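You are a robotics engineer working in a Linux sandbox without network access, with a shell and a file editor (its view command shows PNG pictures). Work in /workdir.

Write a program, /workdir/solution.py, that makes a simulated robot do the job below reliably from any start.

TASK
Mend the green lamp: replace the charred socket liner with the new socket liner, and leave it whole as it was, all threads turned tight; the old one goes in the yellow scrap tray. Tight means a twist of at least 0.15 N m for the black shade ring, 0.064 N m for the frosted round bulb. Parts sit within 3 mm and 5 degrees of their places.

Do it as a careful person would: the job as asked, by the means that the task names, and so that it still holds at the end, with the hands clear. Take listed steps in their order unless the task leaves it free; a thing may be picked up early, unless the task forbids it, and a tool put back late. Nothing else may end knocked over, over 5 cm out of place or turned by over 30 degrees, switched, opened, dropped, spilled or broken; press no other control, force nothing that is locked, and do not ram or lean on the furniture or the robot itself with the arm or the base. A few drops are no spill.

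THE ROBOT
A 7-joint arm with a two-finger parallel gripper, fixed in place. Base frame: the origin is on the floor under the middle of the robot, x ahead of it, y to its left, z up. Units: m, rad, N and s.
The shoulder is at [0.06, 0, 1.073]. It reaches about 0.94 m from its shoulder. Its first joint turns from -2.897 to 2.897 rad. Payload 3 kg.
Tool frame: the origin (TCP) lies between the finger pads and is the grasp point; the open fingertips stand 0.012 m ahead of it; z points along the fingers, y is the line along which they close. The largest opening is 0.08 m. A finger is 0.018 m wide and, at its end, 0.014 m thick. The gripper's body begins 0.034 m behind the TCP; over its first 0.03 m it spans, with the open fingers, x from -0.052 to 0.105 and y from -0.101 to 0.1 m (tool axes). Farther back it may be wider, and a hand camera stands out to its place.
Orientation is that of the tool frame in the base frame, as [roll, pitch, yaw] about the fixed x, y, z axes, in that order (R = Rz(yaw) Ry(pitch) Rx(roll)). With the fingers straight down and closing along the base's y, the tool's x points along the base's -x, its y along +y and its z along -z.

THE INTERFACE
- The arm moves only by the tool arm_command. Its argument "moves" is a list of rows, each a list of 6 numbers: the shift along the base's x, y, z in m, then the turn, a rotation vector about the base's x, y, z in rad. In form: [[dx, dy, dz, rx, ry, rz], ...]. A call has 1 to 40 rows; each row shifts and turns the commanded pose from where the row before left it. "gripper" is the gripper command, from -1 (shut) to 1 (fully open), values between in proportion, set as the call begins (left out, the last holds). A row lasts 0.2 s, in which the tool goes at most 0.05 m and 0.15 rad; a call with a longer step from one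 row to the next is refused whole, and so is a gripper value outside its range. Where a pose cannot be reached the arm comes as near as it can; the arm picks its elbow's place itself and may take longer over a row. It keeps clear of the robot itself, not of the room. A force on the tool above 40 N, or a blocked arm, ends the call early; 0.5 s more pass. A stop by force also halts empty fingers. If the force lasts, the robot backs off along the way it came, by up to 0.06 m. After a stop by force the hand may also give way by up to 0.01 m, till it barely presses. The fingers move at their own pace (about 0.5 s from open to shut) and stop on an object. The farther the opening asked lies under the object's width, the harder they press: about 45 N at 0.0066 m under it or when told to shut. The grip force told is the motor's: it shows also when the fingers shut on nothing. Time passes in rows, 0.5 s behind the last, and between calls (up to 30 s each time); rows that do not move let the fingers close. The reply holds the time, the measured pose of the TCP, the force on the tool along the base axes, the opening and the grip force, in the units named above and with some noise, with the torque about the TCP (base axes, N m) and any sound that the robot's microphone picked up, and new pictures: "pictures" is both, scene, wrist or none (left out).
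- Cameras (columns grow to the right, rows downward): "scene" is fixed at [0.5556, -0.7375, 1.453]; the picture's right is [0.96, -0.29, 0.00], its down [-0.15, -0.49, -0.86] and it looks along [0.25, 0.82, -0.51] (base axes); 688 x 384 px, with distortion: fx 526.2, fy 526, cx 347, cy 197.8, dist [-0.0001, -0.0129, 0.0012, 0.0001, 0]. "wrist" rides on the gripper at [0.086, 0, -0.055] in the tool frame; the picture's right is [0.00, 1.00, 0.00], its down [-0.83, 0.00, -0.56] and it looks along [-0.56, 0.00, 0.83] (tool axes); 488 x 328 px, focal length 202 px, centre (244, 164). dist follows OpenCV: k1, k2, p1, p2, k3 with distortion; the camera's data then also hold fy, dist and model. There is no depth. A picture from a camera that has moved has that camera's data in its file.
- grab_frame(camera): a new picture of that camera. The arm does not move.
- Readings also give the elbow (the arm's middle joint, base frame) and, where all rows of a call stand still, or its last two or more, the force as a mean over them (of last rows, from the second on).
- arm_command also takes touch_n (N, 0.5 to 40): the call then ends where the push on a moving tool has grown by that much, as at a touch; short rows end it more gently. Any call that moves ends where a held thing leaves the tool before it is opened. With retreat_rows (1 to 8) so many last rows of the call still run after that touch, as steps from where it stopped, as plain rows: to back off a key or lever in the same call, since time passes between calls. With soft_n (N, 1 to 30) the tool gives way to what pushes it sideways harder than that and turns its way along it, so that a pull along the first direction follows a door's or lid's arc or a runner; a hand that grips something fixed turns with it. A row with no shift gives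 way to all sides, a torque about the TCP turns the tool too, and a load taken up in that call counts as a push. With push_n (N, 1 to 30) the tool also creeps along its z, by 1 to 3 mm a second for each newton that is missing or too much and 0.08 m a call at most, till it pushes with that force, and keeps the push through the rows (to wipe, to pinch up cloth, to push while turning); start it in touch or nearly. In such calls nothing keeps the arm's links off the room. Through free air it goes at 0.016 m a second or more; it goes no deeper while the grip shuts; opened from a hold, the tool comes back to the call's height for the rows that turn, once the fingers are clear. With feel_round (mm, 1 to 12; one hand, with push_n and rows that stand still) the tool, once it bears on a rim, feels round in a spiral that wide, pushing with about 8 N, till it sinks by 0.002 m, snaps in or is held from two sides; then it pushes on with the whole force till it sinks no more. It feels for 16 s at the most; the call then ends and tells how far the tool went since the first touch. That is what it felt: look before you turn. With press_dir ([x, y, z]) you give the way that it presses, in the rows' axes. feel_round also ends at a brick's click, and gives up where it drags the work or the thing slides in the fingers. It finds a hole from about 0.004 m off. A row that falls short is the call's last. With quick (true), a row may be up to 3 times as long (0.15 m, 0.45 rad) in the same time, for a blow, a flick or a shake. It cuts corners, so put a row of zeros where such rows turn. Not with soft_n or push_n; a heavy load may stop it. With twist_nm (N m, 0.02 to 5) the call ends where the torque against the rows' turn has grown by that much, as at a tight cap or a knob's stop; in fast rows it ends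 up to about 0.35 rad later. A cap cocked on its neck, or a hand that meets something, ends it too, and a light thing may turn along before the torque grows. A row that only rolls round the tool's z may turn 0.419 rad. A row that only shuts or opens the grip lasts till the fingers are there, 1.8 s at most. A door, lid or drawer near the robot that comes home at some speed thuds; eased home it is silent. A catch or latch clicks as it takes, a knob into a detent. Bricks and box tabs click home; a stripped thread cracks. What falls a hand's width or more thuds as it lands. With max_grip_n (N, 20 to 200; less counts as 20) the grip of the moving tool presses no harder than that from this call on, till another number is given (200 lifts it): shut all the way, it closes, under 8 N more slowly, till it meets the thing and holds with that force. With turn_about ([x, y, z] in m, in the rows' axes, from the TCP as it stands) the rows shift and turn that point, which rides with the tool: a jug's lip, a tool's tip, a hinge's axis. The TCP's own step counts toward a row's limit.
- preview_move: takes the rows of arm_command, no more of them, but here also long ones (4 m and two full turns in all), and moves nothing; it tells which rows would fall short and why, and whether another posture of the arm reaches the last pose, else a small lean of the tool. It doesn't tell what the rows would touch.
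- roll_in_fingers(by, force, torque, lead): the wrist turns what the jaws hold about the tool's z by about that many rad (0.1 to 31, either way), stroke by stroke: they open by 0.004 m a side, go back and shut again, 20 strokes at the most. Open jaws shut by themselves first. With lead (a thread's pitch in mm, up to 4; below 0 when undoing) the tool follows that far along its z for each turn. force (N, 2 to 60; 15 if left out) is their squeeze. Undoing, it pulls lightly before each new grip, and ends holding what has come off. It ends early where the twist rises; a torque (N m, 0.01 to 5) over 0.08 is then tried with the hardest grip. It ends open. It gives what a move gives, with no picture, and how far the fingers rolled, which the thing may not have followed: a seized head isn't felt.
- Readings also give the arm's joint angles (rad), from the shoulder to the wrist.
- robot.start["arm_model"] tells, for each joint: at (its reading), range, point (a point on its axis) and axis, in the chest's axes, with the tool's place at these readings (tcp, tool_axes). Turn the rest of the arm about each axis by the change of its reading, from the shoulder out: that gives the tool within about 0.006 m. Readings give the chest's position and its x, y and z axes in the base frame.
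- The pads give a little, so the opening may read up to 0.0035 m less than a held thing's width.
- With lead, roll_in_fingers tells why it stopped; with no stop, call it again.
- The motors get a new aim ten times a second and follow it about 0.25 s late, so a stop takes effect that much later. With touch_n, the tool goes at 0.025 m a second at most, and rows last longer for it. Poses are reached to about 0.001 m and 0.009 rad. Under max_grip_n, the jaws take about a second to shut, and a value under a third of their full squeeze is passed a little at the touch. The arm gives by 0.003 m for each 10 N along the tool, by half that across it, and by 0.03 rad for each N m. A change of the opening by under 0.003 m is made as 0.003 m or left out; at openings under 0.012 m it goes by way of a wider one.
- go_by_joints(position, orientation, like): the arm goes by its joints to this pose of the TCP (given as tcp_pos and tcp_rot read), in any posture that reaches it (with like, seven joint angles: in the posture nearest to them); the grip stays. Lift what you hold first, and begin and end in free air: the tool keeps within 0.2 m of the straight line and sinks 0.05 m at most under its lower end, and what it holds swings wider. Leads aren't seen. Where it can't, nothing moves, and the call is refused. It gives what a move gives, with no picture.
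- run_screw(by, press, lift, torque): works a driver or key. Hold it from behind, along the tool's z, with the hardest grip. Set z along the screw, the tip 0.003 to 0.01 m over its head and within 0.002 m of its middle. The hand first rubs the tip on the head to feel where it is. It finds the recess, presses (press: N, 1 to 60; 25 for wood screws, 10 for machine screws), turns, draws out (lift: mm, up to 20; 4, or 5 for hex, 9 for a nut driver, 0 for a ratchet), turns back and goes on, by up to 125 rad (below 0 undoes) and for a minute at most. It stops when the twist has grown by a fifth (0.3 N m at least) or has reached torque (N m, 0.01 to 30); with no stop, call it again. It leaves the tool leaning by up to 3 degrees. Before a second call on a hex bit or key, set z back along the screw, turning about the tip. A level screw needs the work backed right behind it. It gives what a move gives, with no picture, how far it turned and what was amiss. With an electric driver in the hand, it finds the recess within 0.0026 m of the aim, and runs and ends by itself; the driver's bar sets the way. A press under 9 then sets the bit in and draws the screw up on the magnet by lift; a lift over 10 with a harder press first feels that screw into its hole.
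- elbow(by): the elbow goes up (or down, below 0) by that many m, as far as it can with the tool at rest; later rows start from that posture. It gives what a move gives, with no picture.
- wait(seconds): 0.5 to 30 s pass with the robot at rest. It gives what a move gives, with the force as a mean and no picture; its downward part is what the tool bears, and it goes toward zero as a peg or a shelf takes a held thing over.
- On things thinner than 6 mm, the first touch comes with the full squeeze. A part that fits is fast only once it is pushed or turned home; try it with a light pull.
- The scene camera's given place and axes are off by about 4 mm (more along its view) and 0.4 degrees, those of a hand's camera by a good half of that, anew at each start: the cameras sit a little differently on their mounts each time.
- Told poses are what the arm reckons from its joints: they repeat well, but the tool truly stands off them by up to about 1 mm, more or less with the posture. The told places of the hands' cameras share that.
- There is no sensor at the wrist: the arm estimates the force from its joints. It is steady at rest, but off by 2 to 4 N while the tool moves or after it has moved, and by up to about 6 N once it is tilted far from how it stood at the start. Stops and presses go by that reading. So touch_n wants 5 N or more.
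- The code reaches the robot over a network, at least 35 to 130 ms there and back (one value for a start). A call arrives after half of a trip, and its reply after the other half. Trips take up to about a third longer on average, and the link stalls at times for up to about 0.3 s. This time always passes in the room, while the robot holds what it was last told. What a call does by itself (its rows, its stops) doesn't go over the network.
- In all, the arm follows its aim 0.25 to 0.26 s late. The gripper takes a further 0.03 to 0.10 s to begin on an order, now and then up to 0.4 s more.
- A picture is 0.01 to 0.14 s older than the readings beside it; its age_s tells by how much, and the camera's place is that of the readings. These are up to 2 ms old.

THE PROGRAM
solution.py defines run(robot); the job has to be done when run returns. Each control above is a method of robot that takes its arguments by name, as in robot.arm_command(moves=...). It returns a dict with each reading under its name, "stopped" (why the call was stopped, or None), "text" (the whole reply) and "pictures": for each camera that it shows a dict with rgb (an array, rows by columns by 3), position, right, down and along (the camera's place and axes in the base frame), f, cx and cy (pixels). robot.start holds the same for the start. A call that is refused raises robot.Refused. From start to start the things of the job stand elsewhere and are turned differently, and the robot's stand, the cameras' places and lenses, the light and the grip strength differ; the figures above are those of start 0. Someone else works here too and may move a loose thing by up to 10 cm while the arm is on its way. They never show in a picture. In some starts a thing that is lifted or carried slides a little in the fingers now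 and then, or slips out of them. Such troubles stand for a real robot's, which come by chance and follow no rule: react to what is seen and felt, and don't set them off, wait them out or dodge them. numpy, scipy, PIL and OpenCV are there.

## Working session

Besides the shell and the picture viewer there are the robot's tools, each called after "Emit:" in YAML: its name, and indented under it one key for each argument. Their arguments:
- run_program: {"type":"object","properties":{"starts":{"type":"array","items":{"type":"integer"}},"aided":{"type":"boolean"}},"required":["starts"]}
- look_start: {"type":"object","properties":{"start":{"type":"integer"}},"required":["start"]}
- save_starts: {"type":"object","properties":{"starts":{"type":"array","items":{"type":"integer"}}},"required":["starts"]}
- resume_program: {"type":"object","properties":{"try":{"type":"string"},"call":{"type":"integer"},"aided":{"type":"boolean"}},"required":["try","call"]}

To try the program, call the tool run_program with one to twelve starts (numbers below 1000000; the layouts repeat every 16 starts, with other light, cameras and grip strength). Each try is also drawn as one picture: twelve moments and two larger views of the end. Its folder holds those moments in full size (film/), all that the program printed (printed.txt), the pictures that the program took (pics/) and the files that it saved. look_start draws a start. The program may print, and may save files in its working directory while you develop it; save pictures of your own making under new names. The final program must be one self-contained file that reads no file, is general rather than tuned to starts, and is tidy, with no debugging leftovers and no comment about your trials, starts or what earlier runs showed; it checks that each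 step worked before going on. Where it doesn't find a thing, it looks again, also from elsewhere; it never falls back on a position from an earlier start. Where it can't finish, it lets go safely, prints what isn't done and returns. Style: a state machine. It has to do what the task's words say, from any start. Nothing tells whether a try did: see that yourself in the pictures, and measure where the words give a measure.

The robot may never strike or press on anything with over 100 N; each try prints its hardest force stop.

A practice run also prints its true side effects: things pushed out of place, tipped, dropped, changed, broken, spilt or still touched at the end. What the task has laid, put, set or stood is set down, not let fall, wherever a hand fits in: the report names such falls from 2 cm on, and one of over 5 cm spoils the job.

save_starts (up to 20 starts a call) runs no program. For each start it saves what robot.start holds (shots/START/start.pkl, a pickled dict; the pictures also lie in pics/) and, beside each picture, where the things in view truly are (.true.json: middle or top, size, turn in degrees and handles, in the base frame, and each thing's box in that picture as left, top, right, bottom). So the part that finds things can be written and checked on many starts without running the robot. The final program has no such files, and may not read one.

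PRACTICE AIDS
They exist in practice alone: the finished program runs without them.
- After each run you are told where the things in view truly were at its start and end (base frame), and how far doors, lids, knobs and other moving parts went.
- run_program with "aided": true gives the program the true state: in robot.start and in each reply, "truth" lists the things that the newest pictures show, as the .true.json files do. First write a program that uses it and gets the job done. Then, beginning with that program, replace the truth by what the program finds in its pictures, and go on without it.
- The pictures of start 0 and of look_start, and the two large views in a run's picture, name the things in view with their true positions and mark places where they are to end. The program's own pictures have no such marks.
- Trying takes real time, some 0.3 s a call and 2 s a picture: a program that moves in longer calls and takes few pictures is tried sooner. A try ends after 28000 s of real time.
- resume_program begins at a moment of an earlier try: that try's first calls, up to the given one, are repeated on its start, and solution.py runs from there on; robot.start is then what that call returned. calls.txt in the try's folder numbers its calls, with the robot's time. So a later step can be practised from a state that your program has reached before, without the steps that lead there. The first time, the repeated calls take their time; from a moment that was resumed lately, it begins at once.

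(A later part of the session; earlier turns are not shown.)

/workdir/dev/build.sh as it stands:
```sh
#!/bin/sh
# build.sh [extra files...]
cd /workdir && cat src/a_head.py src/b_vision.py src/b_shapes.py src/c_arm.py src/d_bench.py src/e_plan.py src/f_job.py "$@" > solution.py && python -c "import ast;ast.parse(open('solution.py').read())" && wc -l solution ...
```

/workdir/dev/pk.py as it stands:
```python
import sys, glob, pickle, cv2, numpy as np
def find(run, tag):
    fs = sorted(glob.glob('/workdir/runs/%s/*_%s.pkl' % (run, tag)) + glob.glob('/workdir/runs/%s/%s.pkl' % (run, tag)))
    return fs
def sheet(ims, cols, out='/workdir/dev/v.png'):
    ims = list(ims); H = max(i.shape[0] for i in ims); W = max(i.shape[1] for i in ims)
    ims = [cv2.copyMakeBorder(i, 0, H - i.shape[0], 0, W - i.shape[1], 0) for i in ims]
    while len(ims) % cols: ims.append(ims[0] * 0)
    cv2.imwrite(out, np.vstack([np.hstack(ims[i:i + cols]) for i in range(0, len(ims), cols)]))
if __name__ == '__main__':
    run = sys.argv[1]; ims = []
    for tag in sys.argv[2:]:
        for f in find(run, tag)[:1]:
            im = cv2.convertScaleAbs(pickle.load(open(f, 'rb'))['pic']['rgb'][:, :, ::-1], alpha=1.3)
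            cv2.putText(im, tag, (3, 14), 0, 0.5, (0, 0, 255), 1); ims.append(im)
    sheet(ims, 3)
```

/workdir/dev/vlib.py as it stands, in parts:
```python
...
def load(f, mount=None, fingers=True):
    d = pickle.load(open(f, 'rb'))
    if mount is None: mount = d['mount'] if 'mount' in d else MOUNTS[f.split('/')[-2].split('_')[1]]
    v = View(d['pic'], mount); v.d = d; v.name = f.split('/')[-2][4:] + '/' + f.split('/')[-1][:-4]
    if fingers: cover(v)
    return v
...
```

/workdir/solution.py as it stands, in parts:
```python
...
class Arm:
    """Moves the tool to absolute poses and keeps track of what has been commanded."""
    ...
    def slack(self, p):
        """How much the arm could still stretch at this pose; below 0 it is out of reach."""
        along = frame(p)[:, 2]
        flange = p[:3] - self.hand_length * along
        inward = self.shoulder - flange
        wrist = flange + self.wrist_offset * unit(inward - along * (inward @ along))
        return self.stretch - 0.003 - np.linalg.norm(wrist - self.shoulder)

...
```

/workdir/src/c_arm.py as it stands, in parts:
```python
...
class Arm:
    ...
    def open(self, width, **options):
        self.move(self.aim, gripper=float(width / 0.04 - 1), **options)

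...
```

```bash
cd /workdir; cat src/d_bench.py
```

```text
# ---------------------------------------------------------------- what is where

class Thing:
    """`seat`: the height of its foot in the lamp. `grip`: the height of the fingers over its foot. `width`: what
    they then read. `opening` and `force`: how they come and squeeze. `tilt`: the most the hand may be tilted."""

    def __init__(self, name, shape, seat=None, grip=0.0, width=0.0, opening=0.0, force=200, tilt=0.0, outline=None):
        self.name, self.shape, self.outline, self.seat = name, shape, outline or shape, seat
        self.grip, self.width, self.opening, self.force, self.tilt = grip, width, opening, force, tilt
        self.place = None
        self.play = 0.0003 if outline else 0.005
        self.seated, self.lost, self.confirmed = False, True, False
        self.spin = 0.0


class Rectangle:
    """The smallest level rectangle round some points. Its second axis is the short one, away from the robot."""

    def __init__(self, points):
        middle, size, angle = cv2.minAreaRect(points[:, :2].astype(np.float32))
        self.middle = np.r_[middle, points[0, 2]]
        self.half = np.sort(size)[::-1] / 2
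        across = heading(np.radians(angle + 90 * (size[0] > size[1])))
        across *= np.sign(across @ self.middle)
        self.axes = np.array([np.cross(across, UP), across])
        self.yaw = np.arctan2(across[1], across[0])

    def local(self, points):
        return (points - self.middle) @ self.axes.T

    def inside_by(self, points):
        return (self.half - np.abs(self.local(points))).min(axis=-1)

    def grid(self, step, beyond=0.0):
        along, across = (np.linspace(-x, x, int(2 * x / step) + 2) for x in self.half + beyond)
        return self.middle + np.stack(np.meshgrid(along, across), -1).reshape(-1, 2) @ self.axes


def rectangle_of(mask, grid):
    patch = largest_patch(mask)
    return None if patch is None else Rectangle(grid[patch[:, 0, 1], patch[:, 0, 0]])


def board_in(view, level):
    """The blue board as one picture shows it, if it lay at that level."""
    grid = square_grid(view.position * FLAT + level * UP, 2.0, 0.008)
    board = rectangle_of(view.shows(view.blue(), grid), grid)
    return board if board and board.half.prod() > 0.01 else None


def dome_in(view):
    """The dome is the largest bright round patch over the board."""
    _, radius, _, pixel = cv2.minMaxLoc(cv2.distanceTransform(view.pale(), cv2.DIST_L2, 5))
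    best = None, 0.0
    for size in (0.048, 0.054, 0.06):
        guess = Place(view.position + view.ray(pixel) * view.f * size / max(radius, 1) - 0.022 * UP)
        found = fit(DOME, view, sweep(DOME, view, guess, 0.025, 0.012)[0], 0.02, 0.002)
        best = max(best, found, key=lambda x: x[1])
    return best[0] if best[1] > SURE else None


def calibrate(views, dome):
    """The camera's true mount and the dome's true place, from views of it with the hand turned in many ways."""
    mount, loose = np.zeros(6), np.array([0.002, 0.002, 0.004, 0.004, 0.004, 0.004])
    for spread in (0.015, 0.004):
        rows, sides = [np.c_[np.zeros((6, 3)), np.diag(1 / loose)]], [-mount / loose]
        for view in views:
            view.remount(mount)
            place, support = fit(DOME, view, sweep(DOME, view, dome, spread, spread)[0], 0.02, 0.002)
            if support > SURE:
                middle = place.along(0.035)
                rows.append(np.c_[np.eye(3), -view.axes.T, -np.cross(view.axes, middle - view.position).T] / 0.0004)
                sides.append(middle / 0.0004)
        if len(rows) <= len(views):
            raise Setback("the dome does not show well from all sides")
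        solution = np.linalg.lstsq(np.vstack(rows), np.concatenate(sides), rcond=None)[0]
        dome, mount = Place(solution[:3] - 0.035 * UP), mount + solution[3:]
    for view in views:
        view.remount(mount)
    return mount, dome


class Bench:
    """What the robot knows of the board and the things on it."""

    TILE = 0.06

    def __init__(self, dome, views):
        self.base = Thing("lamp", BASE, 0.0)
        self.dome = Thing("dome", DOME, 0.087, 0.087, 0.0228, 0.05, tilt=0.6)
        self.bulb = Thing("bulb", BULB, 0.072, 0.0533, 0.0435, 0.062, force=25)
        self.shade = Thing("shade", SHADE, 0.054, 0.03, 0.049, 0.06, tilt=0.1)
        self.old = Thing("charred liner", LINER, 0.054, 0.022, 0.028, 0.036, force=20, tilt=0.6)
        self.new = Thing("new liner", LINER, 0.054, 0.022, 0.028, 0.04, force=20, tilt=0.6)
        self.tray = Thing("scrap tray", TRAY)
        self.block = Thing("bulb block", BLOCK, outline=HOLE)
        self.things = [self.base, self.dome, self.bulb, self.shade, self.old, self.tray, self.block, self.new]
        self.held, self.grip = None, None
        self.base.place = Place(dome.foot - self.dome.seat * UP)
        self.level = self.base.place.foot[2]
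        for part in (self.base, self.dome, self.bulb, self.shade, self.old):
            part.place, part.seated, part.lost = self.seat(part), True, False
        grid = square_grid(self.base.place.foot, 0.6, 0.004)
        blue = np.any([view.shows(view.blue(), grid) for view in views], axis=0)
        self.board = rectangle_of(blue, grid)
        self.clutter = grid[~blue & (self.board.inside_by(grid) > 0.012)]

    def seat(self, part, over=0.0):
        return Place(self.base.place.along(part.seat + over))

    def marker(self):
        """The part by which the lamp is best seen."""
        return next(part for part in (self.dome, self.shade, self.base) if part.seated)

    def next_on_lamp(self, thing):
        """Whether the lamp is built up just to where this thing goes."""
        layers = ((), (self.old, self.new), (self.shade,), (self.bulb,), (self.dome,), ())
        return thing in layers[sum(part.seated for part in self.things)]

    def scrapped(self):
        middle = self.old.place.along(LINER.height / 2)
        return apart(middle, self.tray.place.foot) < 0.045 and middle[2] < self.level + 0.031

    def bodies(self, *without):
        return [(thing.shape, thing.place) for thing in self.things if not thing.lost and thing not in without]

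    def tray_side(self):
        return self.board.axes[0] * np.sign((self.tray.place.foot - self.base.place.foot) @ self.board.axes[0])

    def gaps(self, points, *without):
        """From the points to each thing."""
        return [shape.distance(place.local(points)).min() for shape, place in self.bodies(*without)]

    def wall_gaps(self, points):
        """From the points to the board, and to what stands behind it and beyond its end with the tray."""
        offsets = points - self.board.middle
        return [offsets[:, 2].min() + 0.006, self.board.half[1] + 0.03 - (offsets @ self.board.axes[1]).max(),
                self.board.half[0] + 0.025 - (offsets @ self.tray_side()).max()]

    def pick_up(self, part, grip, hand):
        self.held, self.grip = part, grip
        part.seated = part.confirmed = False
        part.spin -= hand[3]

    def release(self, hand):
        """Note the held part as let go; it rights itself unless it lies."""
        part, place, self.held = self.held, self.grip.carried_by(hand), None
        part.place = place if place.lying else Place(place.foot)
        part.spin += hand[3]

    def settle(self, thing, place):
        """Note a thing's new place; a part of the lamp takes the whole lamp along."""
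        thing.lost = False
        if not thing.seated:
            thing.place = place
            return
        shift = (place.foot - self.base.place.foot) * FLAT
        for part in self.things:
            if part.seated:
                part.place = Place(part.place.foot + shift)

    def in_sight(self, thing, place, view):
        """Those points of a thing at this place that nothing else hides, and their share."""
        points = place.spread(thing.outline.points)
        shown = view.sees(view.project(points)[0])
        for shape, where in self.bodies(thing):
            shown &= ~shape.hides(where, points, view.position)
        return points[shown], shown.mean()

    def match(self, thing, view, guess, spread, rise=0.0, height=0.005):
        view.blockers = self.bodies(thing)
        place = sweep(thing.outline, view, guess, spread, rise)[0]
        return fit(thing.outline, view, place, height)

    def measure_grip(self, view, hand):
        """How the held part sits in the fingers: it may have slid down, or swung about the pads."""
        part, expected = self.held, self.grip.carried_by(hand)
        view.blockers, tries = [], []
        for angle in 0.06 * np.arange(-6, 7):
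            swing = Rotation.from_rotvec(angle * frame(hand)[:, 1])
            guess = Place(hand[:3] + swing.apply(expected.foot - hand[:3]), swing.apply(expected.axis))
            place, score = sweep(part.shape, view, guess, 0.002, 0.02)
            tries.append((score - 0.5 * abs(angle), place))
        place, support = fit(part.shape, view, max(tries, key=lambda x: x[0])[1], 0.01, 0.01)
        if support > LIKELY:
            self.grip = place.seen_from(hand)
        part.place = self.grip.carried_by(hand)

    def follow(self, thing, view, exactly=False):
        """Correct a thing's place by a picture. False if it should show there and does not."""
        points, share = self.in_sight(thing, thing.place, view)
        if thing is self.tray:
            place = self.tray_in(view)
            if place is None:
                return share < 0.45 or view.shows(view.yellow(), points).mean() > 0.5
        elif share < 0.45:
            return True
        else:
            place, support = self.match(thing, view, thing.place, 0.012, height=0.002 if thing.seated else thing.play)
            if support < LIKELY:
                return False
        if exactly or apart(place.foot, thing.place.foot) > 0.006:
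            self.settle(thing, place)
        return True

    def height_in_lamp(self, part, view, least=LIKELY):
        """How far a part on the lamp's axis stands over its seat, or None if it does not show there."""
        place, support = self.match(part, view, self.seat(part, 0.004), 0.0, 0.012)
        if support < least or apart(place.foot, self.base.place.foot) > 0.004:
            return None
        over = place.foot[2] - self.level - part.seat
        part.place, part.lost = self.seat(part, over), False
        return over

    def tray_in(self, view):
        grid, yellow = square_grid(self.board.middle, 0.4, 0.0015), view.yellow()
        tray = rectangle_of(view.shows(yellow, grid + 0.002 * UP) & view.shows(yellow, grid + 0.021 * UP), grid)
        return Place(tray.middle) if tray and np.abs(tray.half - TRAY_HALF).max() < 0.004 else None

    def looks_like(self, thing, place, view):
        """The charred liner is dark, all else is light, and only the board is blue and the tray yellow."""
        points, share = self.in_sight(thing, place, view)
        blue = view.blue()
        if share < 0.45 or not blue.any() or view.shows(blue | view.yellow(), points).mean() > 0.3:
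            return False
        red = np.percentile(view.pick(view.rgb, view.project(points)[0])[:, 0], 80)
        return (red < 0.65 * np.median(view.soft[blue, 2])) == (thing is self.old)

    def guesses(self, thing, view, lying):
        """Places all over the board. A liner's ends are alike, so the nearer end of a lying one counts as its top."""
        stances = [Place(thing.seat * UP if thing.seated else np.zeros(3))]
        if lying:
            stances = [Place(LINER.radius * UP, heading(self.board.yaw + np.pi * (0.5 + k / 8))) for k in range(8)]
        places = [Place(point + stance.foot, stance.axis)
                  for point in self.board.grid(self.TILE, 0.02) for stance in stances]
        return places + (self.tumbled(view) if thing is self.shade and not thing.seated else [])

    def tumbled(self, view):
        """Places for a shade that leans on something, or on top of the lamp. It shows as a stray pale patch."""
        pale = view.pale()
        for part in (self.dome, self.bulb):
            if not part.lost:
                view.blank(pale, part.place.spread(part.shape.points))
        patch, places = largest_patch(pale), []
        if patch is None:
            return places
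        pixel = cv2.minEnclosingCircle(patch)[0]
        for x, y, _ in square_grid(np.zeros(3), 0.81, 0.16).reshape(-1, 3):
            if np.hypot(x, y) < 0.85:
                stance = Place(np.zeros(3), [x, y, np.sqrt(1 - x * x - y * y)])
                top = stance.along(SHADE.height)
                resting = view.on_level(pixel, self.level + top[2] - stance.spread(SHADE.points)[:, 2].min())
                perched = view.on_level(pixel, self.level + top[2] + BASE.height - 0.003)
                places.append(Place(resting - top, stance.axis))
                if apart(perched - top, self.base.place.foot) < 0.04:
                    places.append(Place(perched - top, stance.axis))
        return places

    def scan(self, thing, view, lying):
        """The best place for a thing in a whole picture, with its support.
        Much looks a little like a lying liner, so that needs more support, and room of its own."""
        if thing is self.tray:
            place = self.tray_in(view)
            return place, float(place is not None)
        view.blockers = self.bodies(*(part for part in self.things if part.seated and thing.seated))
        hits = [sweep(thing.outline, view, guess, 0.55 * self.TILE) for guess in self.guesses(thing, view, lying)]
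        best = None, SURE + 0.1 * lying
        for guess, _ in sorted(hits, key=lambda x: -x[1])[:8]:
            place, support = fit(thing.outline, view, guess, thing.play)
            crowded = lying and min(self.gaps(place.spread(thing.shape.points), self.tray)) < -0.004
            if support > best[1] and not crowded and self.looks_like(thing, place, view):
                best = place, support
        return best if best[0] else (None, 0.0)

    def find(self, thing, views):
        """Look for a lost thing in these pictures: back on the lamp, or anywhere on the board."""
        if self.next_on_lamp(thing) and thing.shape is not LINER:
            thing.seated = any(self.height_in_lamp(thing, view, SURE) is not None for view in views)
            if thing.seated:
                return True
        for lying in (False, True) if thing.shape is LINER else (False,):
            place, _ = max((self.scan(thing, view, lying) for view in views), key=lambda x: x[1])
            if place:
                self.settle(thing, place)
                return True
        return False
```

```bash
cd /workdir; cat dev/hook.py dev/resume.py dev/ed.py; cat dev/queue.json; ls runs | tail -15
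```

```text
# ---- dev hook
import pickle, traceback, time as _time
_run = run
_KEYS = dict(base='base', dome='dome', bulb='bulb', shade='shell', old='charred', new='new')
_U = np.array([1, -1, 0]) / 2 ** .5; _V = np.array([1, 1, 0]) / 2 ** .5
def run(robot):
    log = open('log.txt', 'w'); T = {}; S = dict(n=0, state='', job=None, t=0.0, pic=None, now=[], worst={})
    def say(*a): print('%5.0f' % S['t'], *a, file=log, flush=True)
    S['say'] = say; globals()['_S'] = S
    def take(r):
        S['now'] = []
        for t in r.get('truth') or []:
            if 'centre' in t and 'size' in t: T[t['name']] = t; S['now'].append(t['name'])
    class Proxy:
        start = robot.start; Refused = robot.Refused
        def __getattr__(s, name):
            f = getattr(robot, name)
            def call(**k):
                if 'before_call' in globals(): before_call(S, robot, name, k)
                r = f(**k); S['t'] = r.get('time', S['t']); S['calls'] = S.get('calls', 0) + 1
                if name == 'grab_frame': take(r); S['pic'] = r['pictures'].get('wrist')
                elif r.get('stopped') or 'heard' in r['text'] or name != 'arm_command' or (len(k['moves']) == 3 and not any(k['moves'][1])):
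                    say('      #%d' % S['calls'], name[:4], r['tcp_pos'], r['tcp_rot'][2], 'w', r['gripper_width'], 'F', r['ft_force'], 'Mz', r['moment'][2], (r['stopped'] or '')[:64], *[l for l in r['text'].split('\n') if l.startswith(('heard', 'fingers'))])
                return r
            return call
    def wrap_method(cls, name, after):
        f = getattr(cls, name)
        def g(s, *a, **k):
            r = f(s, *a, **k); after(s, r, *a, **k); return r
        setattr(cls, name, g)
    def true_foot(key):
        for n, t in T.items():
            if key in n and n in S['now']: return np.array([t['centre'][0], t['centre'][1], t['foot_top_z'][0]]), t['tilt']
        return None, None
    def looked(job, view):
        S['n'] += 1; S['job'] = job; b = job.bench
        bel = {t.name: (t.place.foot, t.place.axis, t.seated, t.lost) for t in b.things if t.place} if b else {}
        pickle.dump(dict(pic=S['pic'], truth=dict(T), now=S['now'], at=job.arm.at, w=job.arm.width, tag=S['state'], mount=job.mount, beliefs=bel, held=b and b.held and b.held.name), open('%02d_%s.pkl' % (S['n'], S['state']), 'wb'))
        say('  look %02d #%d' % (S['n'], S['calls']), np.round(job.arm.at, 3).tolist(), 'w', job.arm.width, *(['grip', np.round(b.grip.foot * 1000, 1), np.round(b.grip.axis, 3)] if b and b.held else []))
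    def reviewed(job, view, main):
        out = []
        for a, k in _KEYS.items():
            th = getattr(job.bench, a); p, tilt = true_foot(k)
            if p is not None and th.place and (th is main or th is job.bench.held or a == 'base'): out.append('%s %s%s' % (a, np.round((th.place.foot - p) * 1000, 1).tolist(), ' tilt %d' % tilt if tilt else ''))
        say('    review', main and main.name, '| err', *out)
    wrap_method(Job, 'look', looked); wrap_method(Job, 'review', reviewed)
    _match = Bench.match
    def match(s, thing, view, guess, *a, **k):
        p, sup = _match(s, thing, view, guess, *a, **k)
        if sup < 0.65 or np.linalg.norm(p.foot - guess.foot) > 0.0025: say('      match', thing.name, '%.2f' % sup, np.round((p.foot - guess.foot) * 1000, 1), 'lean %.3f' % p.lean)
        return p, sup
    Bench.match = match
    _search = Job.search
    def search(s, thing, view):
        old = thing.place and thing.place.foot.round(3); say('  SEARCH', thing.name, old); _search(s, thing, view)
        say('  found', thing.place.foot.round(3)); print('t=%.0f %s searched %s: %s -> %s lean %.2f' % (S['t'], S['state'], thing.name, old, thing.place.foot.round(3), thing.place.lean))
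    Job.search = search
    for st in State:
        def make(st, f):
            def g(job):
                S['state'] = st.name.lower(); say(st.name, '#%d' % S.get('calls', 0))
                try: r = f(job)
                except Setback as e: say('  SETBACK', e); print('t=%.0f' % S['t'], end=' '); raise
                if st is State.SURVEY:
                    L = job.bench.base.place.foot; say('  mount', np.round(job.mount * 1000, 1), 'lamp', L.round(4), *['| %s %s' % (t.name, np.round([(t.place.foot - L) @ _U, (t.place.foot - L) @ _V, t.place.foot[2]], 3)) for t in job.bench.things[5:] if t.place])
                return r
            setattr(Job, st.name.lower(), g)
        make(st, getattr(Job, st.name.lower()))
    try: _run(Proxy())
    except Exception: print(traceback.format_exc()); say(traceback.format_exc())
    print('t=%.0f calls %d pics %d' % (S['t'], S.get('calls', 0), S['n']))

# ---- dev harness: restore the job from a look of an earlier run, slip at a distance, run some states
import json, glob, os
_q = json.load(open('/workdir/dev/queue.json')); _Q = _q.pop(0); json.dump(_q, open('/workdir/dev/queue.json', 'w'))
print('CASE', _Q)
def _load(f):
    d = pickle.load(open(f, 'rb')); v = View(d['pic'], _D['mount'])
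    for side in (1, -1): v.blank(v.clear, carried((FINGER_OUTLINE + [0, d['w'] / 2, 0]) * [1, side, 1], d['at']))
    return v
_f = glob.glob('/workdir/runs/%s/%02d_*.pkl' % (_Q['run'], _Q['look']))[0]; _D = pickle.load(open(_f, 'rb'))
_init = Job.__init__
class _Stop(BaseException): pass
def _restore(job, robot):
    if 'arm_model' not in robot.start: robot.start['arm_model'] = pickle.load(open('/workdir/shots/0/start.pkl', 'rb'))['arm_model']
    _init(job, robot); job.start[2] = 1.07; job.mount = _D['mount']; _S['job'] = job
    views = [_load(f) for f in sorted(glob.glob('/workdir/runs/%s/*_survey.pkl' % _Q['run']))]
    b = job.bench = Bench(Place(_D['beliefs']['lamp'][0] + 0.087 * UP), views); job.planner = Planner(job.arm, b)
    for t in b.things:
        foot, axis, t.seated, t.lost = _D['beliefs'][t.name]; t.place = Place(foot, axis)
        if t.name == _D['held']: b.held, b.grip = t, t.place.seen_from(_D['at']); t.spin -= _D['at'][3]; job.taken_from = raised(_D['at'], -HOVER)
    slips = list(_Q.get('slips', [])); travelled = [0.0]; real = job.arm.robot
    class Slippy:
        def __getattr__(s, name): return getattr(real, name)
        def arm_command(s, moves, **k):
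            if b.held and slips and 'touch_n' not in k:
                m = np.array(moves); d = np.linalg.norm(m[:, :3], axis=1); c = travelled[0] + np.cumsum(d); travelled[0] = c[-1]
                if c[-1] > slips[0]:
                    i = int(np.argmax(c > slips[0])); part = m[i] * (1 - (c[i] - slips[0]) / d[i]); slips.pop(0); travelled[0] = 0
                    real.arm_command(moves=m[:i].tolist() + [part.tolist()], **k); w = job.arm.width
                    r = real.arm_command(moves=[(m[i] * 0.2).tolist()] + [[0.0] * 6] * 4, gripper=(w + 0.006) / 0.04 - 1)
                    r = dict(real.arm_command(moves=[[0.0] * 6], gripper=-1.0)); r['stopped'] = 'the held thing left the tool (emulated)'
                    real.wait(seconds=2); g = real.grab_frame(camera='scene'); key = dict(shade='shell', dome='dome', bulb='bulb').get(b.held.name, b.held.name.split()[0])
                    L = b.base.place.foot; T = {t['name']: t for t in (g.get('truth') or []) + (real.grab_frame(camera='wrist').get('truth') or []) if 'size' in t and 'centre' in t}
                    for n, t in T.items():
                        if key in n or t['tilt'] and not any(x in n for x in ('plug', 'shade')): print('LANDED', n, np.round([(t['centre'] - L) @ _U, (t['centre'] - L) @ _V, t['centre'][2] - 0.751], 3), 'tilt', t['tilt'], 'hand', np.round([(r['tcp_pos'] - L) @ _U, (r['tcp_pos'] - L) @ _V], 3))
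                    return r
            return real.arm_command(moves=moves, **k)
    job.arm.robot = Slippy()
Job.__init__ = _restore
_names = [s.name.lower() for s in State]; _first = _names.index(_Q.get('state', _D['tag'])); _last = _names.index(_Q.get('until', _names[_first]))
for _n in _names[:_first] + _names[_last + 1:]: setattr(Job, _n, lambda job: None)
if _Q.get('pictures'):
    def _pics(job, thing, view):
        L = job.bench.base.place.foot; u = (L - job.bench.board.middle) @ job.bench.board.axes[0]; side = job.bench.tray_side() @ job.bench.board.axes[0]
        for along, back, turn in ((0.0, 0.14, 0.0), (0.18 * side * (1 if thing is job.bench.old else -1), 0.14, 0.0)):
            job.travel(job.lookout(job.bench.board, along, back, turn)); job.look()
        raise _Stop()
    Job.search = _pics
_run2 = run
def run(robot):
    with suppress(_Stop): _run2(robot)
def sub(path, old, new, count=1):
    path = '/workdir/' + path; s = open(path).read(); assert s.count(old) >= 1, (path, old); open(path, 'w').write(s.replace(old, new, count))
def between(path, a, b, new):
    path = '/workdir/' + path; s = open(path).read(); i = s.index(a); j = s.index(b, i); open(path, 'w').write(s[:i] + new + s[j:])
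H, V, S, A, B, P, J = ('src/%s.py' % n for n in ('a_head', 'b_vision', 'b_shapes', 'c_arm', 'd_bench', 'e_plan', 'f_job'))
[]066_start57
067_start57
068_start57
069_start57
070_start57
071_start57
072_start57
073_start0
074_start57
075_start57
076_start57
077_start57
078_start57
079_start57
080_start57
```

```bash
cd /workdir; cat runs/076_start57/log.txt | head -60; echo ------; cat runs/079_start57/log.txt | head -70; echo -----; cat runs/080_start57/log.txt | head -60
```

```text
    0 SURVEY #0
    0   mount [ 2.4  2.6  6.4 -2.2  1.3  0.5] lamp [0.6367 0.4388 0.7502] | scrap tray [ 0.219 -0.011  0.75 ] | bulb block [ 0.115 -0.025  0.75 ] | new liner [-0.218 -0.028  0.75 ]
    0 DOME_OFF #0
    0 BULB_OUT #0
    0 SHADE_OFF #0
    0 OLD_LINER_OUT #0
  218       #2 arm_ [0.6801, 0.3901, 0.8807] -3.007 w 0.0343 F [0.9, -0.4, 0.6] Mz 0.2  heard: thud
  222       #4 wait [0.6801, 0.3901, 0.8807] -3.007 w 0.0 F [0.8, -0.3, 0.5] Mz 0.2 
  222   SETBACK a move was stopped: the held thing left the tool (emulated)
  224       #7 wait [0.6801, 0.3901, 0.8807] -3.007 w 0.0 F [0.8, -0.5, 0.6] Mz 0.2 
  227   look 01 #10 [0.681, 0.39, 0.936, 0.135, 0.002, -0.001] w 0.0119
  227   SEARCH charred liner [0.68  0.39  0.859]
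  227   found [0.756 0.418 0.766]
  227 OLD_LINER_OUT #10
  239   SETBACK the arm does not reach its aim
  241       #14 wait [0.7082, 0.4097, 0.9124] -1.681 w 0.036 F [-0.3, 0.9, 1.5] Mz 0.33 
  243 OLD_LINER_OUT #16
  250   look 02 #18 [0.739, 0.432, 0.825, 2.452, -0.497, -0.001] w 0.035
  250     review charred liner | err base [0.7, 0.8, -0.8] old [14.4, -12.5, 14.9] tilt 90
  263   look 03 #23 [0.74, 0.431, 0.825, 2.431, -0.398, 0.002] w 0.0273 grip [18.   0.  13.9] [-0.909  0.013 -0.416]
  263     review None | err base [0.7, 0.8, -0.8] old [13.7, -11.2, 16.3] tilt 89
  266   look 04 #25 [0.783, 0.28, 0.829, 1.97, -0.431, 0.004] w 0.0273 grip [17.6 -0.4 13.8] [-0.912  0.01  -0.41 ]
  266     review scrap tray | err base [0.7, 0.8, -0.8] old [7.4, -16.6, 16.6] tilt 87
  271       #27 arm_ [0.7826, 0.2796, 0.7733] -1.174 w 0.0269 F [1.1, 0.2, 0.4] Mz 0.27 stopped in row 14: the force on the tool changed by as much as w
  272       #28 arm_ [0.7822, 0.28, 0.7725] -1.175 w 0.0269 F [0.7, -0.8, 1.3] Mz 0.23 stopped in row 3: the force on the tool changed by as much as wa
  275   look 05 #31 [0.782, 0.28, 0.827, 1.967, -0.422, -0.0] w 0.036
  275     review charred liner | err base [0.7, 0.8, -0.8] old [6.9, -16.5, 16.5] tilt 90
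  275 NEW_LINER_IN #31
  275 SHADE_ON #31
  275 RING_TIGHT #31
  275 BULB_IN #31
  275 DOME_ON #31
  275 CHECK #31
------
    0 SURVEY #0
    0   mount [ 2.4  2.6  6.4 -2.2  1.3  0.5] lamp [0.6367 0.4388 0.7502] | scrap tray [ 0.219 -0.011  0.75 ] | bulb block [ 0.115 -0.025  0.75 ] | new liner [-0.218 -0.028  0.75 ]
    0 DOME_OFF #0
    0 BULB_OUT #0
    0 SHADE_OFF #0
    0 OLD_LINER_OUT #0
  218       #2 arm_ [0.7413, 0.3233, 0.8809] -3.016 w 0.0343 F [0.7, 0.0, -0.9] Mz 0.13  heard: thud
  223       #4 wait [0.7414, 0.3233, 0.881] -3.016 w 0.0 F [0.7, 0.1, -0.8] Mz 0.13 
  223   SETBACK a move was stopped: the held thing left the tool (emulated)
  224       #7 wait [0.7414, 0.3233, 0.881] -3.016 w 0.0 F [0.7, 0.1, -0.9] Mz 0.13 
  227   look 01 #10 [0.741, 0.323, 0.936, 0.126, 0.002, 0.002] w 0.0119
  227   SEARCH charred liner [0.742 0.323 0.86 ]
  227   found [0.738 0.327 0.751]
  227 OLD_LINER_OUT #10
  233   look 02 #12 [0.737, 0.327, 0.828, -0.52, -0.302, 0.002] w 0.036
  233       match charred liner 0.55 [-0.8  0.7  0.1] lean 0.001
  233     review charred liner | err base [0.7, 0.8, -0.8] old [-0.1, 1.0, 0.5]
  243   look 03 #17 [0.736, 0.328, 0.828, -0.52, -0.302, -0.001] w 0.0273 grip [-8.5  0.2 21.1] [ 0.309  0.003 -0.951]
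  243     review None | err base [0.7, 0.8, -0.8] old [1.0, -0.6, -0.6]
  247   SETBACK the arm does not reach its aim
  249       #21 wait [0.7403, 0.3158, 0.8613] 3.075 w 0.0273 F [-0.3, -0.5, 1.2] Mz 0.13 
  250 OLD_LINER_OUT #22
  253   SETBACK the arm does not reach its aim
  254       #26 wait [0.7355, 0.3053, 0.9103] -2.964 w 0.0273 F [-1.0, 1.4, 1.5] Mz 0.2 
  256 OLD_LINER_OUT #27
  261   look 04 #31 [0.784, 0.274, 0.832, 1.83, -0.318, -0.0] w 0.0273 grip [-7.9 -0.1 21.2] [ 0.311  0.006 -0.95 ]
  261     review scrap tray | err base [0.7, 0.8, -0.8] old [0.3, 0.1, -0.7] tilt 1
  266       #33 arm_ [0.7843, 0.2753, 0.7772] -1.314 w 0.0273 F [0.8, -0.6, 1.5] Mz 0.21 stopped in row 13: the force on the tool changed by as much as w
  268       #34 arm_ [0.7847, 0.2758, 0.7771] -1.312 w 0.0273 F [0.3, -0.8, 2.4] Mz 0.16 stopped in row 3: the force on the tool changed by as much as wa
  270   look 05 #37 [0.784, 0.276, 0.831, 1.83, -0.316, -0.0] w 0.036
  270     review charred liner | err base [0.7, 0.8, -0.8] old [0.8, -0.7, -0.5]
  270 NEW_LINER_IN #37
  270 SHADE_ON #37
  270 RING_TIGHT #37
  270 BULB_IN #37
  270 DOME_ON #37
  270 CHECK #37
-----
    0 SURVEY #0
    0   mount [ 2.4  2.6  6.4 -2.2  1.3  0.5] lamp [0.6367 0.4388 0.7502] | scrap tray [ 0.219 -0.011  0.75 ] | bulb block [ 0.115 -0.025  0.75 ] | new liner [-0.218 -0.028  0.75 ]
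    0 DOME_OFF #0
    0 BULB_OUT #0
    0 SHADE_OFF #0
    0 OLD_LINER_OUT #0
  219       #2 arm_ [0.7608, 0.3012, 0.8809] -3.016 w 0.0343 F [-0.8, -0.1, -1.0] Mz 0.04  heard: thud
  223       #4 wait [0.7616, 0.3014, 0.881] -3.014 w 0.0 F [-0.2, -0.1, -1.4] Mz 0.09 
  223   SETBACK a move was stopped: the held thing left the tool (emulated)
  225       #7 wait [0.7616, 0.3014, 0.8811] -3.014 w 0.0 F [-0.1, -0.2, -1.4] Mz 0.09 
  228   look 01 #10 [0.761, 0.301, 0.936, 0.128, 0.002, 0.002] w 0.0119
  228   SEARCH charred liner [0.762 0.302 0.86 ]
  228   found [0.798 0.267 0.768]
  228 OLD_LINER_OUT #10
  242   look 02 #12 [0.788, 0.276, 0.827, 2.367, -0.104, -0.002] w 0.036
  242     review charred liner | err base [0.7, 0.8, -0.8] old [12.5, -13.0, 13.3] tilt 90
  254   look 03 #17 [0.788, 0.276, 0.827, 2.359, -0.201, -0.005] w 0.0276 grip [11.5  0.   6. ] [-0.98  -0.008 -0.197]
  254     review None | err base [0.7, 0.8, -0.8] old [12.5, -12.3, 13.7] tilt 90
  256   look 04 #19 [0.787, 0.272, 0.827, 2.359, -0.201, -0.005] w 0.0276 grip [11.7  0.2  5.9] [-0.981 -0.008 -0.196]
  256     review scrap tray | err base [0.7, 0.8, -0.8] old [12.0, -12.9, 13.5] tilt 90
  261       #21 arm_ [0.7877, 0.2718, 0.7721] -0.783 w 0.0276 F [0.4, -0.8, 1.0] Mz 0.1 stopped in row 13: the force on the tool changed by as much as w
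  262       #22 arm_ [0.7882, 0.2719, 0.7721] -0.783 w 0.0276 F [0.5, -1.0, 2.0] Mz 0.09 stopped in row 3: the force on the tool changed by as much as wa
  264   look 05 #25 [0.787, 0.272, 0.827, 2.359, -0.201, -0.005] w 0.0353
  264       match charred liner 0.91 [-3.1 -2.2 -0.8] lean 1.575
  264     review charred liner | err base [0.7, 0.8, -0.8] old [12.9, -12.3, 16.8] tilt 90
  264 NEW_LINER_IN #25
  264 SHADE_ON #25
  264 RING_TIGHT #25
  264 BULB_IN #25
  264 DOME_ON #25
  264 CHECK #25
```

```bash
cd /workdir; ls runs/076_start57; tail -30 runs/076_start57/calls.txt | cut -c1-250; python -c "
import pickle;d=pickle.load(open('shots/0/start.pkl','rb'));print(d['arm_model'])"
```

```text
01_old_liner_out.pkl
02_old_liner_out.pkl
03_old_liner_out.pkl
04_old_liner_out.pkl
05_old_liner_out.pkl
calls.txt
film
film.png
log.txt
pics
printed.txt
solution.py
76 217.9 s arm_command
77 219.7 s arm_command
78 222.3 s wait
79 222.3 s grab_frame
80 222.4 s grab_frame
81 224.0 s wait
82 225.2 s arm_command
83 226.8 s arm_command
84 226.8 s grab_frame
85 237.3 s arm_command
86 238.3 s arm_command
87 239.3 s arm_command
88 240.8 s wait
89 241.8 s arm_command
90 243.4 s arm_command
91 250.3 s arm_command
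92 250.4 s grab_frame
93 256.5 s arm_command
94 259.5 s arm_command
95 261.1 s arm_command
96 262.7 s arm_command
97 262.7 s grab_frame
98 265.9 s arm_command
99 266.0 s grab_frame
100 267.7 s arm_command
101 271.0 s arm_command
102 272.1 s arm_command
103 273.3 s arm_command
104 274.7 s arm_command
105 274.8 s grab_frame
{'at': [0.00244, -0.31154, -0.02688, 2.39878, -0.00942, 1.05488, -0.0185], 'range': [[-2.86234, 2.86234], [-1.72788, 1.72788], [-2.86234, 2.86234], [0.10472, 3.03687], [-2.86234, 2.86234], [-0.57596, 3.12414], [-3.64774, 2.07694]], 'point': [[0.06, 0.0, 0.0], [0.06, 0.0, 0.0], [-0.0369, -0.0002, 0.3008], [0.0416, -0.0023, 0.3261], [0.4162, -0.01, 0.2082], [0.4162, -0.01, 0.2082], [0.5041, -0.0116, 0.1011]], 'axis': [[0.0, 0.0, 1.0], [-0.0024, 1.0, 0.0], [-0.3066, -0.0008, 0.9518], [0.0232, 0.9997, 0.0082], [0.8694, -0.0161, -0.4938], [0.0185, 0.9998, 0.0], [-0.0006, 0.0001, -1.0]], 'slides': [False, False, False, False, False, False, False], 'tcp': [0.5041, -0.0116, 0.0011], 'tool_axes': [[-1.0, 0.0001, 0.0006], [0.0001, 1.0, 0.0001], [-0.0006, 0.0001, -1.0]]}
```

```bash
cd /workdir; cat dev/vlib.py | head -40; cat dev/v14.py; cat dev/fault.py | head -60; cat dev/faults.json
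```

```text
import sys, os, glob, pickle, time
sys.path.insert(0, '/workdir/dev')
from pk import find, sheet
for f in ('a_head', 'b_vision', 'b_shapes', 'c_arm', 'd_bench', 'e_plan', 'f_job'):
    if os.path.exists('/workdir/src/%s.py' % f): exec(compile(open('/workdir/src/%s.py' % f).read(), f, 'exec'))
np.set_printoptions(suppress=True, linewidth=170, precision=2)
MOUNTS = pickle.load(open('/workdir/dev/mounts.pkl', 'rb'))
RUNS = ['020_start1', '021_start0', '021_start2', '021_start3', '021_start5', '021_start8', '021_start12', '021_start4', '021_start15']
U = np.array([1, -1, 0]) / 2 ** .5; V = np.array([1, 1, 0]) / 2 ** .5
def cover(v):
    for side in (1, -1): v.blank(v.clear, carried((FINGER_OUTLINE + [0, v.d['w'] / 2, 0]) * [1, side, 1], v.d['at']))
def load(f, mount=None, fingers=True):
    d = pickle.load(open(f, 'rb'))
    if mount is None: mount = d['mount'] if 'mount' in d else MOUNTS[f.split('/')[-2].split('_')[1]]
    v = View(d['pic'], mount); v.d = d; v.name = f.split('/')[-2][4:] + '/' + f.split('/')[-1][:-4]
    if fingers: cover(v)
    return v
def tr(v, k): return [t for n, t in v.d['truth'].items() if k in n][0]
def foot(v, k):
    t = tr(v, k); return np.array([t['centre'][0], t['centre'][1], t['foot_top_z'][0]])
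def draw(v, items, size=480, pad=12, gain=1.4):
    E = [s.edges(p, v, 3.5) for s, p in items]
    px = np.vstack([v.project(e[0])[0] for e in E if len(e[0])] or [np.array([[0, 0], [488, 328.]])])
    lo, hi = px.min(0) - pad, px.max(0) + pad; k = size / (hi - lo).max()
    M = np.array([[k, 0, -lo[0] * k], [0, k, -lo[1] * k]])
    im = cv2.warpAffine(cv2.convertScaleAbs(v.d['pic']['rgb'][:, :, ::-1], alpha=gain), M, (size, int((hi - lo)[1] * k)), flags=cv2.INTER_CUBIC)
    for e in E:
        if not len(e[0]): continue
        m, s = edge_misses(v, e, 1.5)
        for p, mm, ss in zip(v.project(e[0])[0], m, s):
            cv2.circle(im, tuple(np.round((p - lo) * k * 16).astype(int).tolist()), 20, (0, 255, 0) if ss > 5 and abs(mm) < .8 else (0, 0, 255), -1, cv2.LINE_AA, 4)
    cv2.putText(im, v.name, (3, 14), 0, 0.45, (255, 255, 0), 1); return im
def uv(p, L): return np.array([(p - L) @ U, (p - L) @ V, p[2] - 0.751]) * 1000
KEYS = dict(base='base', dome='dome', bulb='bulb', shade='shell', old='charred', new='new')
def true_bench(run, cache={}):
    if run not in cache:
        views = [load(f) for f in find(run, 'over') + find(run, 'cal') + find(run, 'calt')]
        cache[run] = Place(foot(views[1], 'dome')), views
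    B = Bench(*cache[run]); L = B.base.place.foot
    B.block.place = Place(L + 0.115 * U - 0.025 * V); B.tray.place = Place(L + 0.218 * U - 0.01 * V)
from vlib import *
import json
class FakeRobot:
    def __init__(s, n): s.start = pickle.load(open('/workdir/shots/%d/start.pkl' % n, 'rb'))
B0 = true_bench('021_start0'); L0 = B0.base.place.foot.copy()
import copy
def layout(n, shift=(0,0)):
    T = json.load(open('/workdir/shots/%d/pics/000_scene.true.json' % (n))); T = T if isinstance(T, list) else T.get('things', T)
    g = lambda k: [np.array(t['centre']) for t in T if k in t['name'] and 'centre' in t][0]
    L = g('dome') * FLAT + 0.751 * UP; B = true_bench('021_start0'); d = L - L0
    for t in B.things:
        if t.place: t.place = Place(t.place.foot + d); t.lost = False
    B.new.place = Place(g('new') - 0.017 * UP + shift[0]*U + shift[1]*V); B.new.lost = False
    B.board = copy.copy(B.board); B.board.middle = B.board.middle + d; B.clutter = B.clutter + d
    B.clutter = B.clutter[apart(B.clutter, L + -0.155 * U + 0.037 * V) > 0.03]
    return B, L
def simulate(n, shift=(0,0)):
    arm = Arm(FakeRobot(n)); B, L = layout(n, shift); P = Planner(arm, B); arm.aim = pose(L + 0.25 * UP, arm.bearing(L))
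    print(n, 'r=%.3f bearing %.2f' % (apart(L, arm.shoulder), arm.bearing(L)), 'liner', uv(B.new.place.foot, L).round())
    def gap(part, h):
        pts = carried(hand_points(part.opening), h); pts = np.vstack([pts + dz * UP for dz in (0, .02, .04)])
        return min(B.gaps(pts, part) + B.wall_gaps(pts)) * 1000
    def move(part, target, lean=0.0, seated=False):
        t0 = time.time(); tg = target(); h = P.grip(part, tg, lean, part.tilt); g1 = gap(part, h); t1 = time.time()
        arm.aim = raised(h, HOVER); B.pick_up(part, part.place.seen_from(h), h); tg = target()
        e = P.release(part, tg, lean); g2 = gap(part, e); w = P.way(raised(e, HOVER), part.width); B.release(e); part.seated = seated; arm.aim = raised(e, HOVER)
        print('   %-6s' % part.name[:6], 'to', uv(tg.foot, L).round()[:2], 'pick', np.array([h[3] - arm.bearing(h), h[4], h[5]]), 'gap %.0f slack %.0f' % (g1, arm.slack(h) * 1000), '| put', np.array([e[3] - arm.bearing(e), e[4], e[5]]), 'gap %.0f slack %.0f' % (g2, arm.slack(e) * 1000), 'spin %.2f' % wrap(part.spin), 'top %.0f' % ((max(x[2] for x in w) - .751) * 1000), 't %.1f %.1f' % (t1 - t0, time.time() - t1))
    try:
        move(B.dome, lambda: P.parking(B.dome))
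        move(B.bulb, lambda: Place(B.block.place.foot), 0.04)
        move(B.shade, lambda: P.parking(B.shade))
        print('      gaps liner-dome %.0f liner-shade %.0f dome-shade %.0f' % tuple(1000 * x for x in (apart(B.new.place.foot, B.dome.place.foot) - .076, apart(B.new.place.foot, B.shade.place.foot) - .076, apart(B.shade.place.foot, B.dome.place.foot) - .124)))
        move(B.old, lambda: Place(B.tray.place.along(0.004)), 0.5)
        for p in (B.new, B.shade, B.bulb, B.dome): move(p, lambda: B.seat(p), seated=True)
    except Setback as e: print('   SETBACK', e)
if __name__ == '__main__':
    for n in map(int, sys.argv[1:]): simulate(n)

# ---- dev faults: emulated slips and moved things
import json
_F = json.load(open('/workdir/dev/faults.json')); _done = Counter()
def _truth(robot, key):
    r = robot.grab_frame(camera='wrist'); r2 = robot.grab_frame(camera='scene')
    ts = [t for t in (r.get('truth') or []) + (r2.get('truth') or []) if key in t['name'] and 'size' in t and 'centre' in t]
    return (np.array(ts[0]['centre']), ts[0]['tilt']) if ts else (None, None)
_pick = Bench.pick_up; _skip = []
def _pick_up(bench, part, grip, hand):
    _pick(bench, part, grip, hand)
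    job, state = _S['job'], _S['state']; a = job.arm
    todo = _F.get('drops', {}).get(state, [])
    import inspect
    if _done[state] >= len(todo) or any(f.function == 'feel_for' for f in inspect.stack(0)): return
    kind, *arg = todo[_done[state]]; _done[state] += 1
    key = {v: k for k, v in dict(dome='dome', bulb='bulb', shell='shade', charred='charred liner', new='new liner').items()}[part.name]
    rng = np.random.default_rng(int(abs(job.start[0]) * 1e5) + len(state) + _done[state]); h = a.aim.copy(); w = a.width; L = bench.base.place.foot
    P0, _ = _truth(job.robot, key); op = (w + 0.008) / 0.04 - 1
    if kind == 'drop':
        dz = rng.uniform(*arg); off = rng.normal(0, 0.0005, 2)
        a.move(raised(h, dz / 2), raised(h, dz) + np.r_[off, 0, 0, 0, 0], step=0.015, rest=0)
        a.move(raised(h, dz + 0.02), step=0.015, gripper=op); a.move(raised(a.aim, 0.01), rest=8)
    elif kind == 'perch':
        a.go(raised(h, 0.055), step=0.015); g = job.planner.release(part, bench.seat(part), 0.0); job.travel(raised(g, 0.055))
        top = bench.seat(part, 0.034).foot; g2 = g.copy(); g2[4] += 0.27; g2[:3] = top - frame(g2) @ bench.grip.foot
        a.go(raised(g2, 0.01)); a.lower(g2[2] - 0.011); a.move(a.aim, gripper=op); a.move(raised(a.aim, 0.04), rest=4)
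    elif kind == 'topple':
        a.go(raised(h, 0.055), step=0.015); Q = L + arg[0] * _U + arg[1] * _V if arg else h[:3] * FLAT + L[2] * UP
        yaw = a.bearing(Q) + rng.uniform(-1, 1); job.travel(pose(Q + 0.15 * UP, yaw)); a.go(pose(Q + (0.095 if key != 'bulb' else 0.085) * UP, yaw, 0.9 if key != 'bulb' else 0.8))
        a.move(a.aim, gripper=op); a.move(pose(Q + 0.15 * UP, yaw), rest=12)
    P, tilt = _truth(job.robot, key); d = None if P is None else P - P0
    msg = 'FAULT %s %s moved %s tilt %s' % (state, kind, d if d is None else np.round(d * 1000), tilt); print(msg); _S['say'](msg, '#%d' % _S['calls'])
    a.shut(part.force); job.taken_from = h
    raise Setback('emulated slip')
Bench.pick_up = _pick_up
_hover = Job.hover
def _hover2(job, plan, thing, opening=None):
    state = _S['state']; tag = '%s:%s' % (state, thing and thing.name)
    if tag in _F.get('moved', []) and not _done[tag]:
        _done[tag] += 1; rng = np.random.default_rng(int(abs(job.start[0]) * 1e5) + len(tag))
        d = heading(rng.uniform(0, 6.3)) * rng.uniform(0.02, 0.1); job.bench.settle(thing, Place((job.bench.base if thing.seated else thing).place.foot + d))
        print('MOVED', tag, d.round(3)); _S['say']('MOVED', tag, d.round(3))
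    return _hover(job, plan, thing, opening)
Job.hover = _hover2
{"drops": {"old_liner_out": [["perch"]],
 "new_liner_in": [["topple"], ["perch"]], "bulb_in": [["drop", 0.03, 0.05]]},
 "moved": ["shade_on:shade", "dome_on:dome", "bulb_out:bulb block", "old_liner_out:scrap tray"]}
```

```bash
cd /workdir; sh dev/build.sh; cat > dev/v24.py <<'E'
import sys, pickle; sys.path.insert(0,'/workdir')
from solution import *
class R: start = pickle.load(open('/workdir/shots/0/start.pkl','rb'))
a = Arm(R)
for s,t in (([0.736, 0.328, 0.85, -0.52, -0.302, -0.001],[0.784, 0.274, 0.85, 1.83, -0.318, -0.0]),([0.681, 0.39, 0.936, 0.135, 0.002, -0.001],[0.739, 0.432, 0.936, 2.452, -0.497, -0.001])):
    print([round(a.slack(h),3) for h in np.linspace(s,t,12)])
E
python dev/v24.py
```

```text
1337 solution.py
[np.float64(0.015), np.float64(0.002), np.float64(-0.008), np.float64(-0.016), np.float64(-0.021), np.float64(-0.023), np.float64(-0.022), np.float64(-0.018), np.float64(-0.011), np.float64(-0.002), np.float64(0.009), np.float64(0.02)]
[np.float64(0.067), np.float64(0.051), np.float64(0.035), np.float64(0.019), np.float64(0.005), np.float64(-0.005), np.float64(-0.012), np.float64(-0.014), np.float64(-0.011), np.float64(-0.003), np.float64(0.009), np.float64(0.023)]
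```

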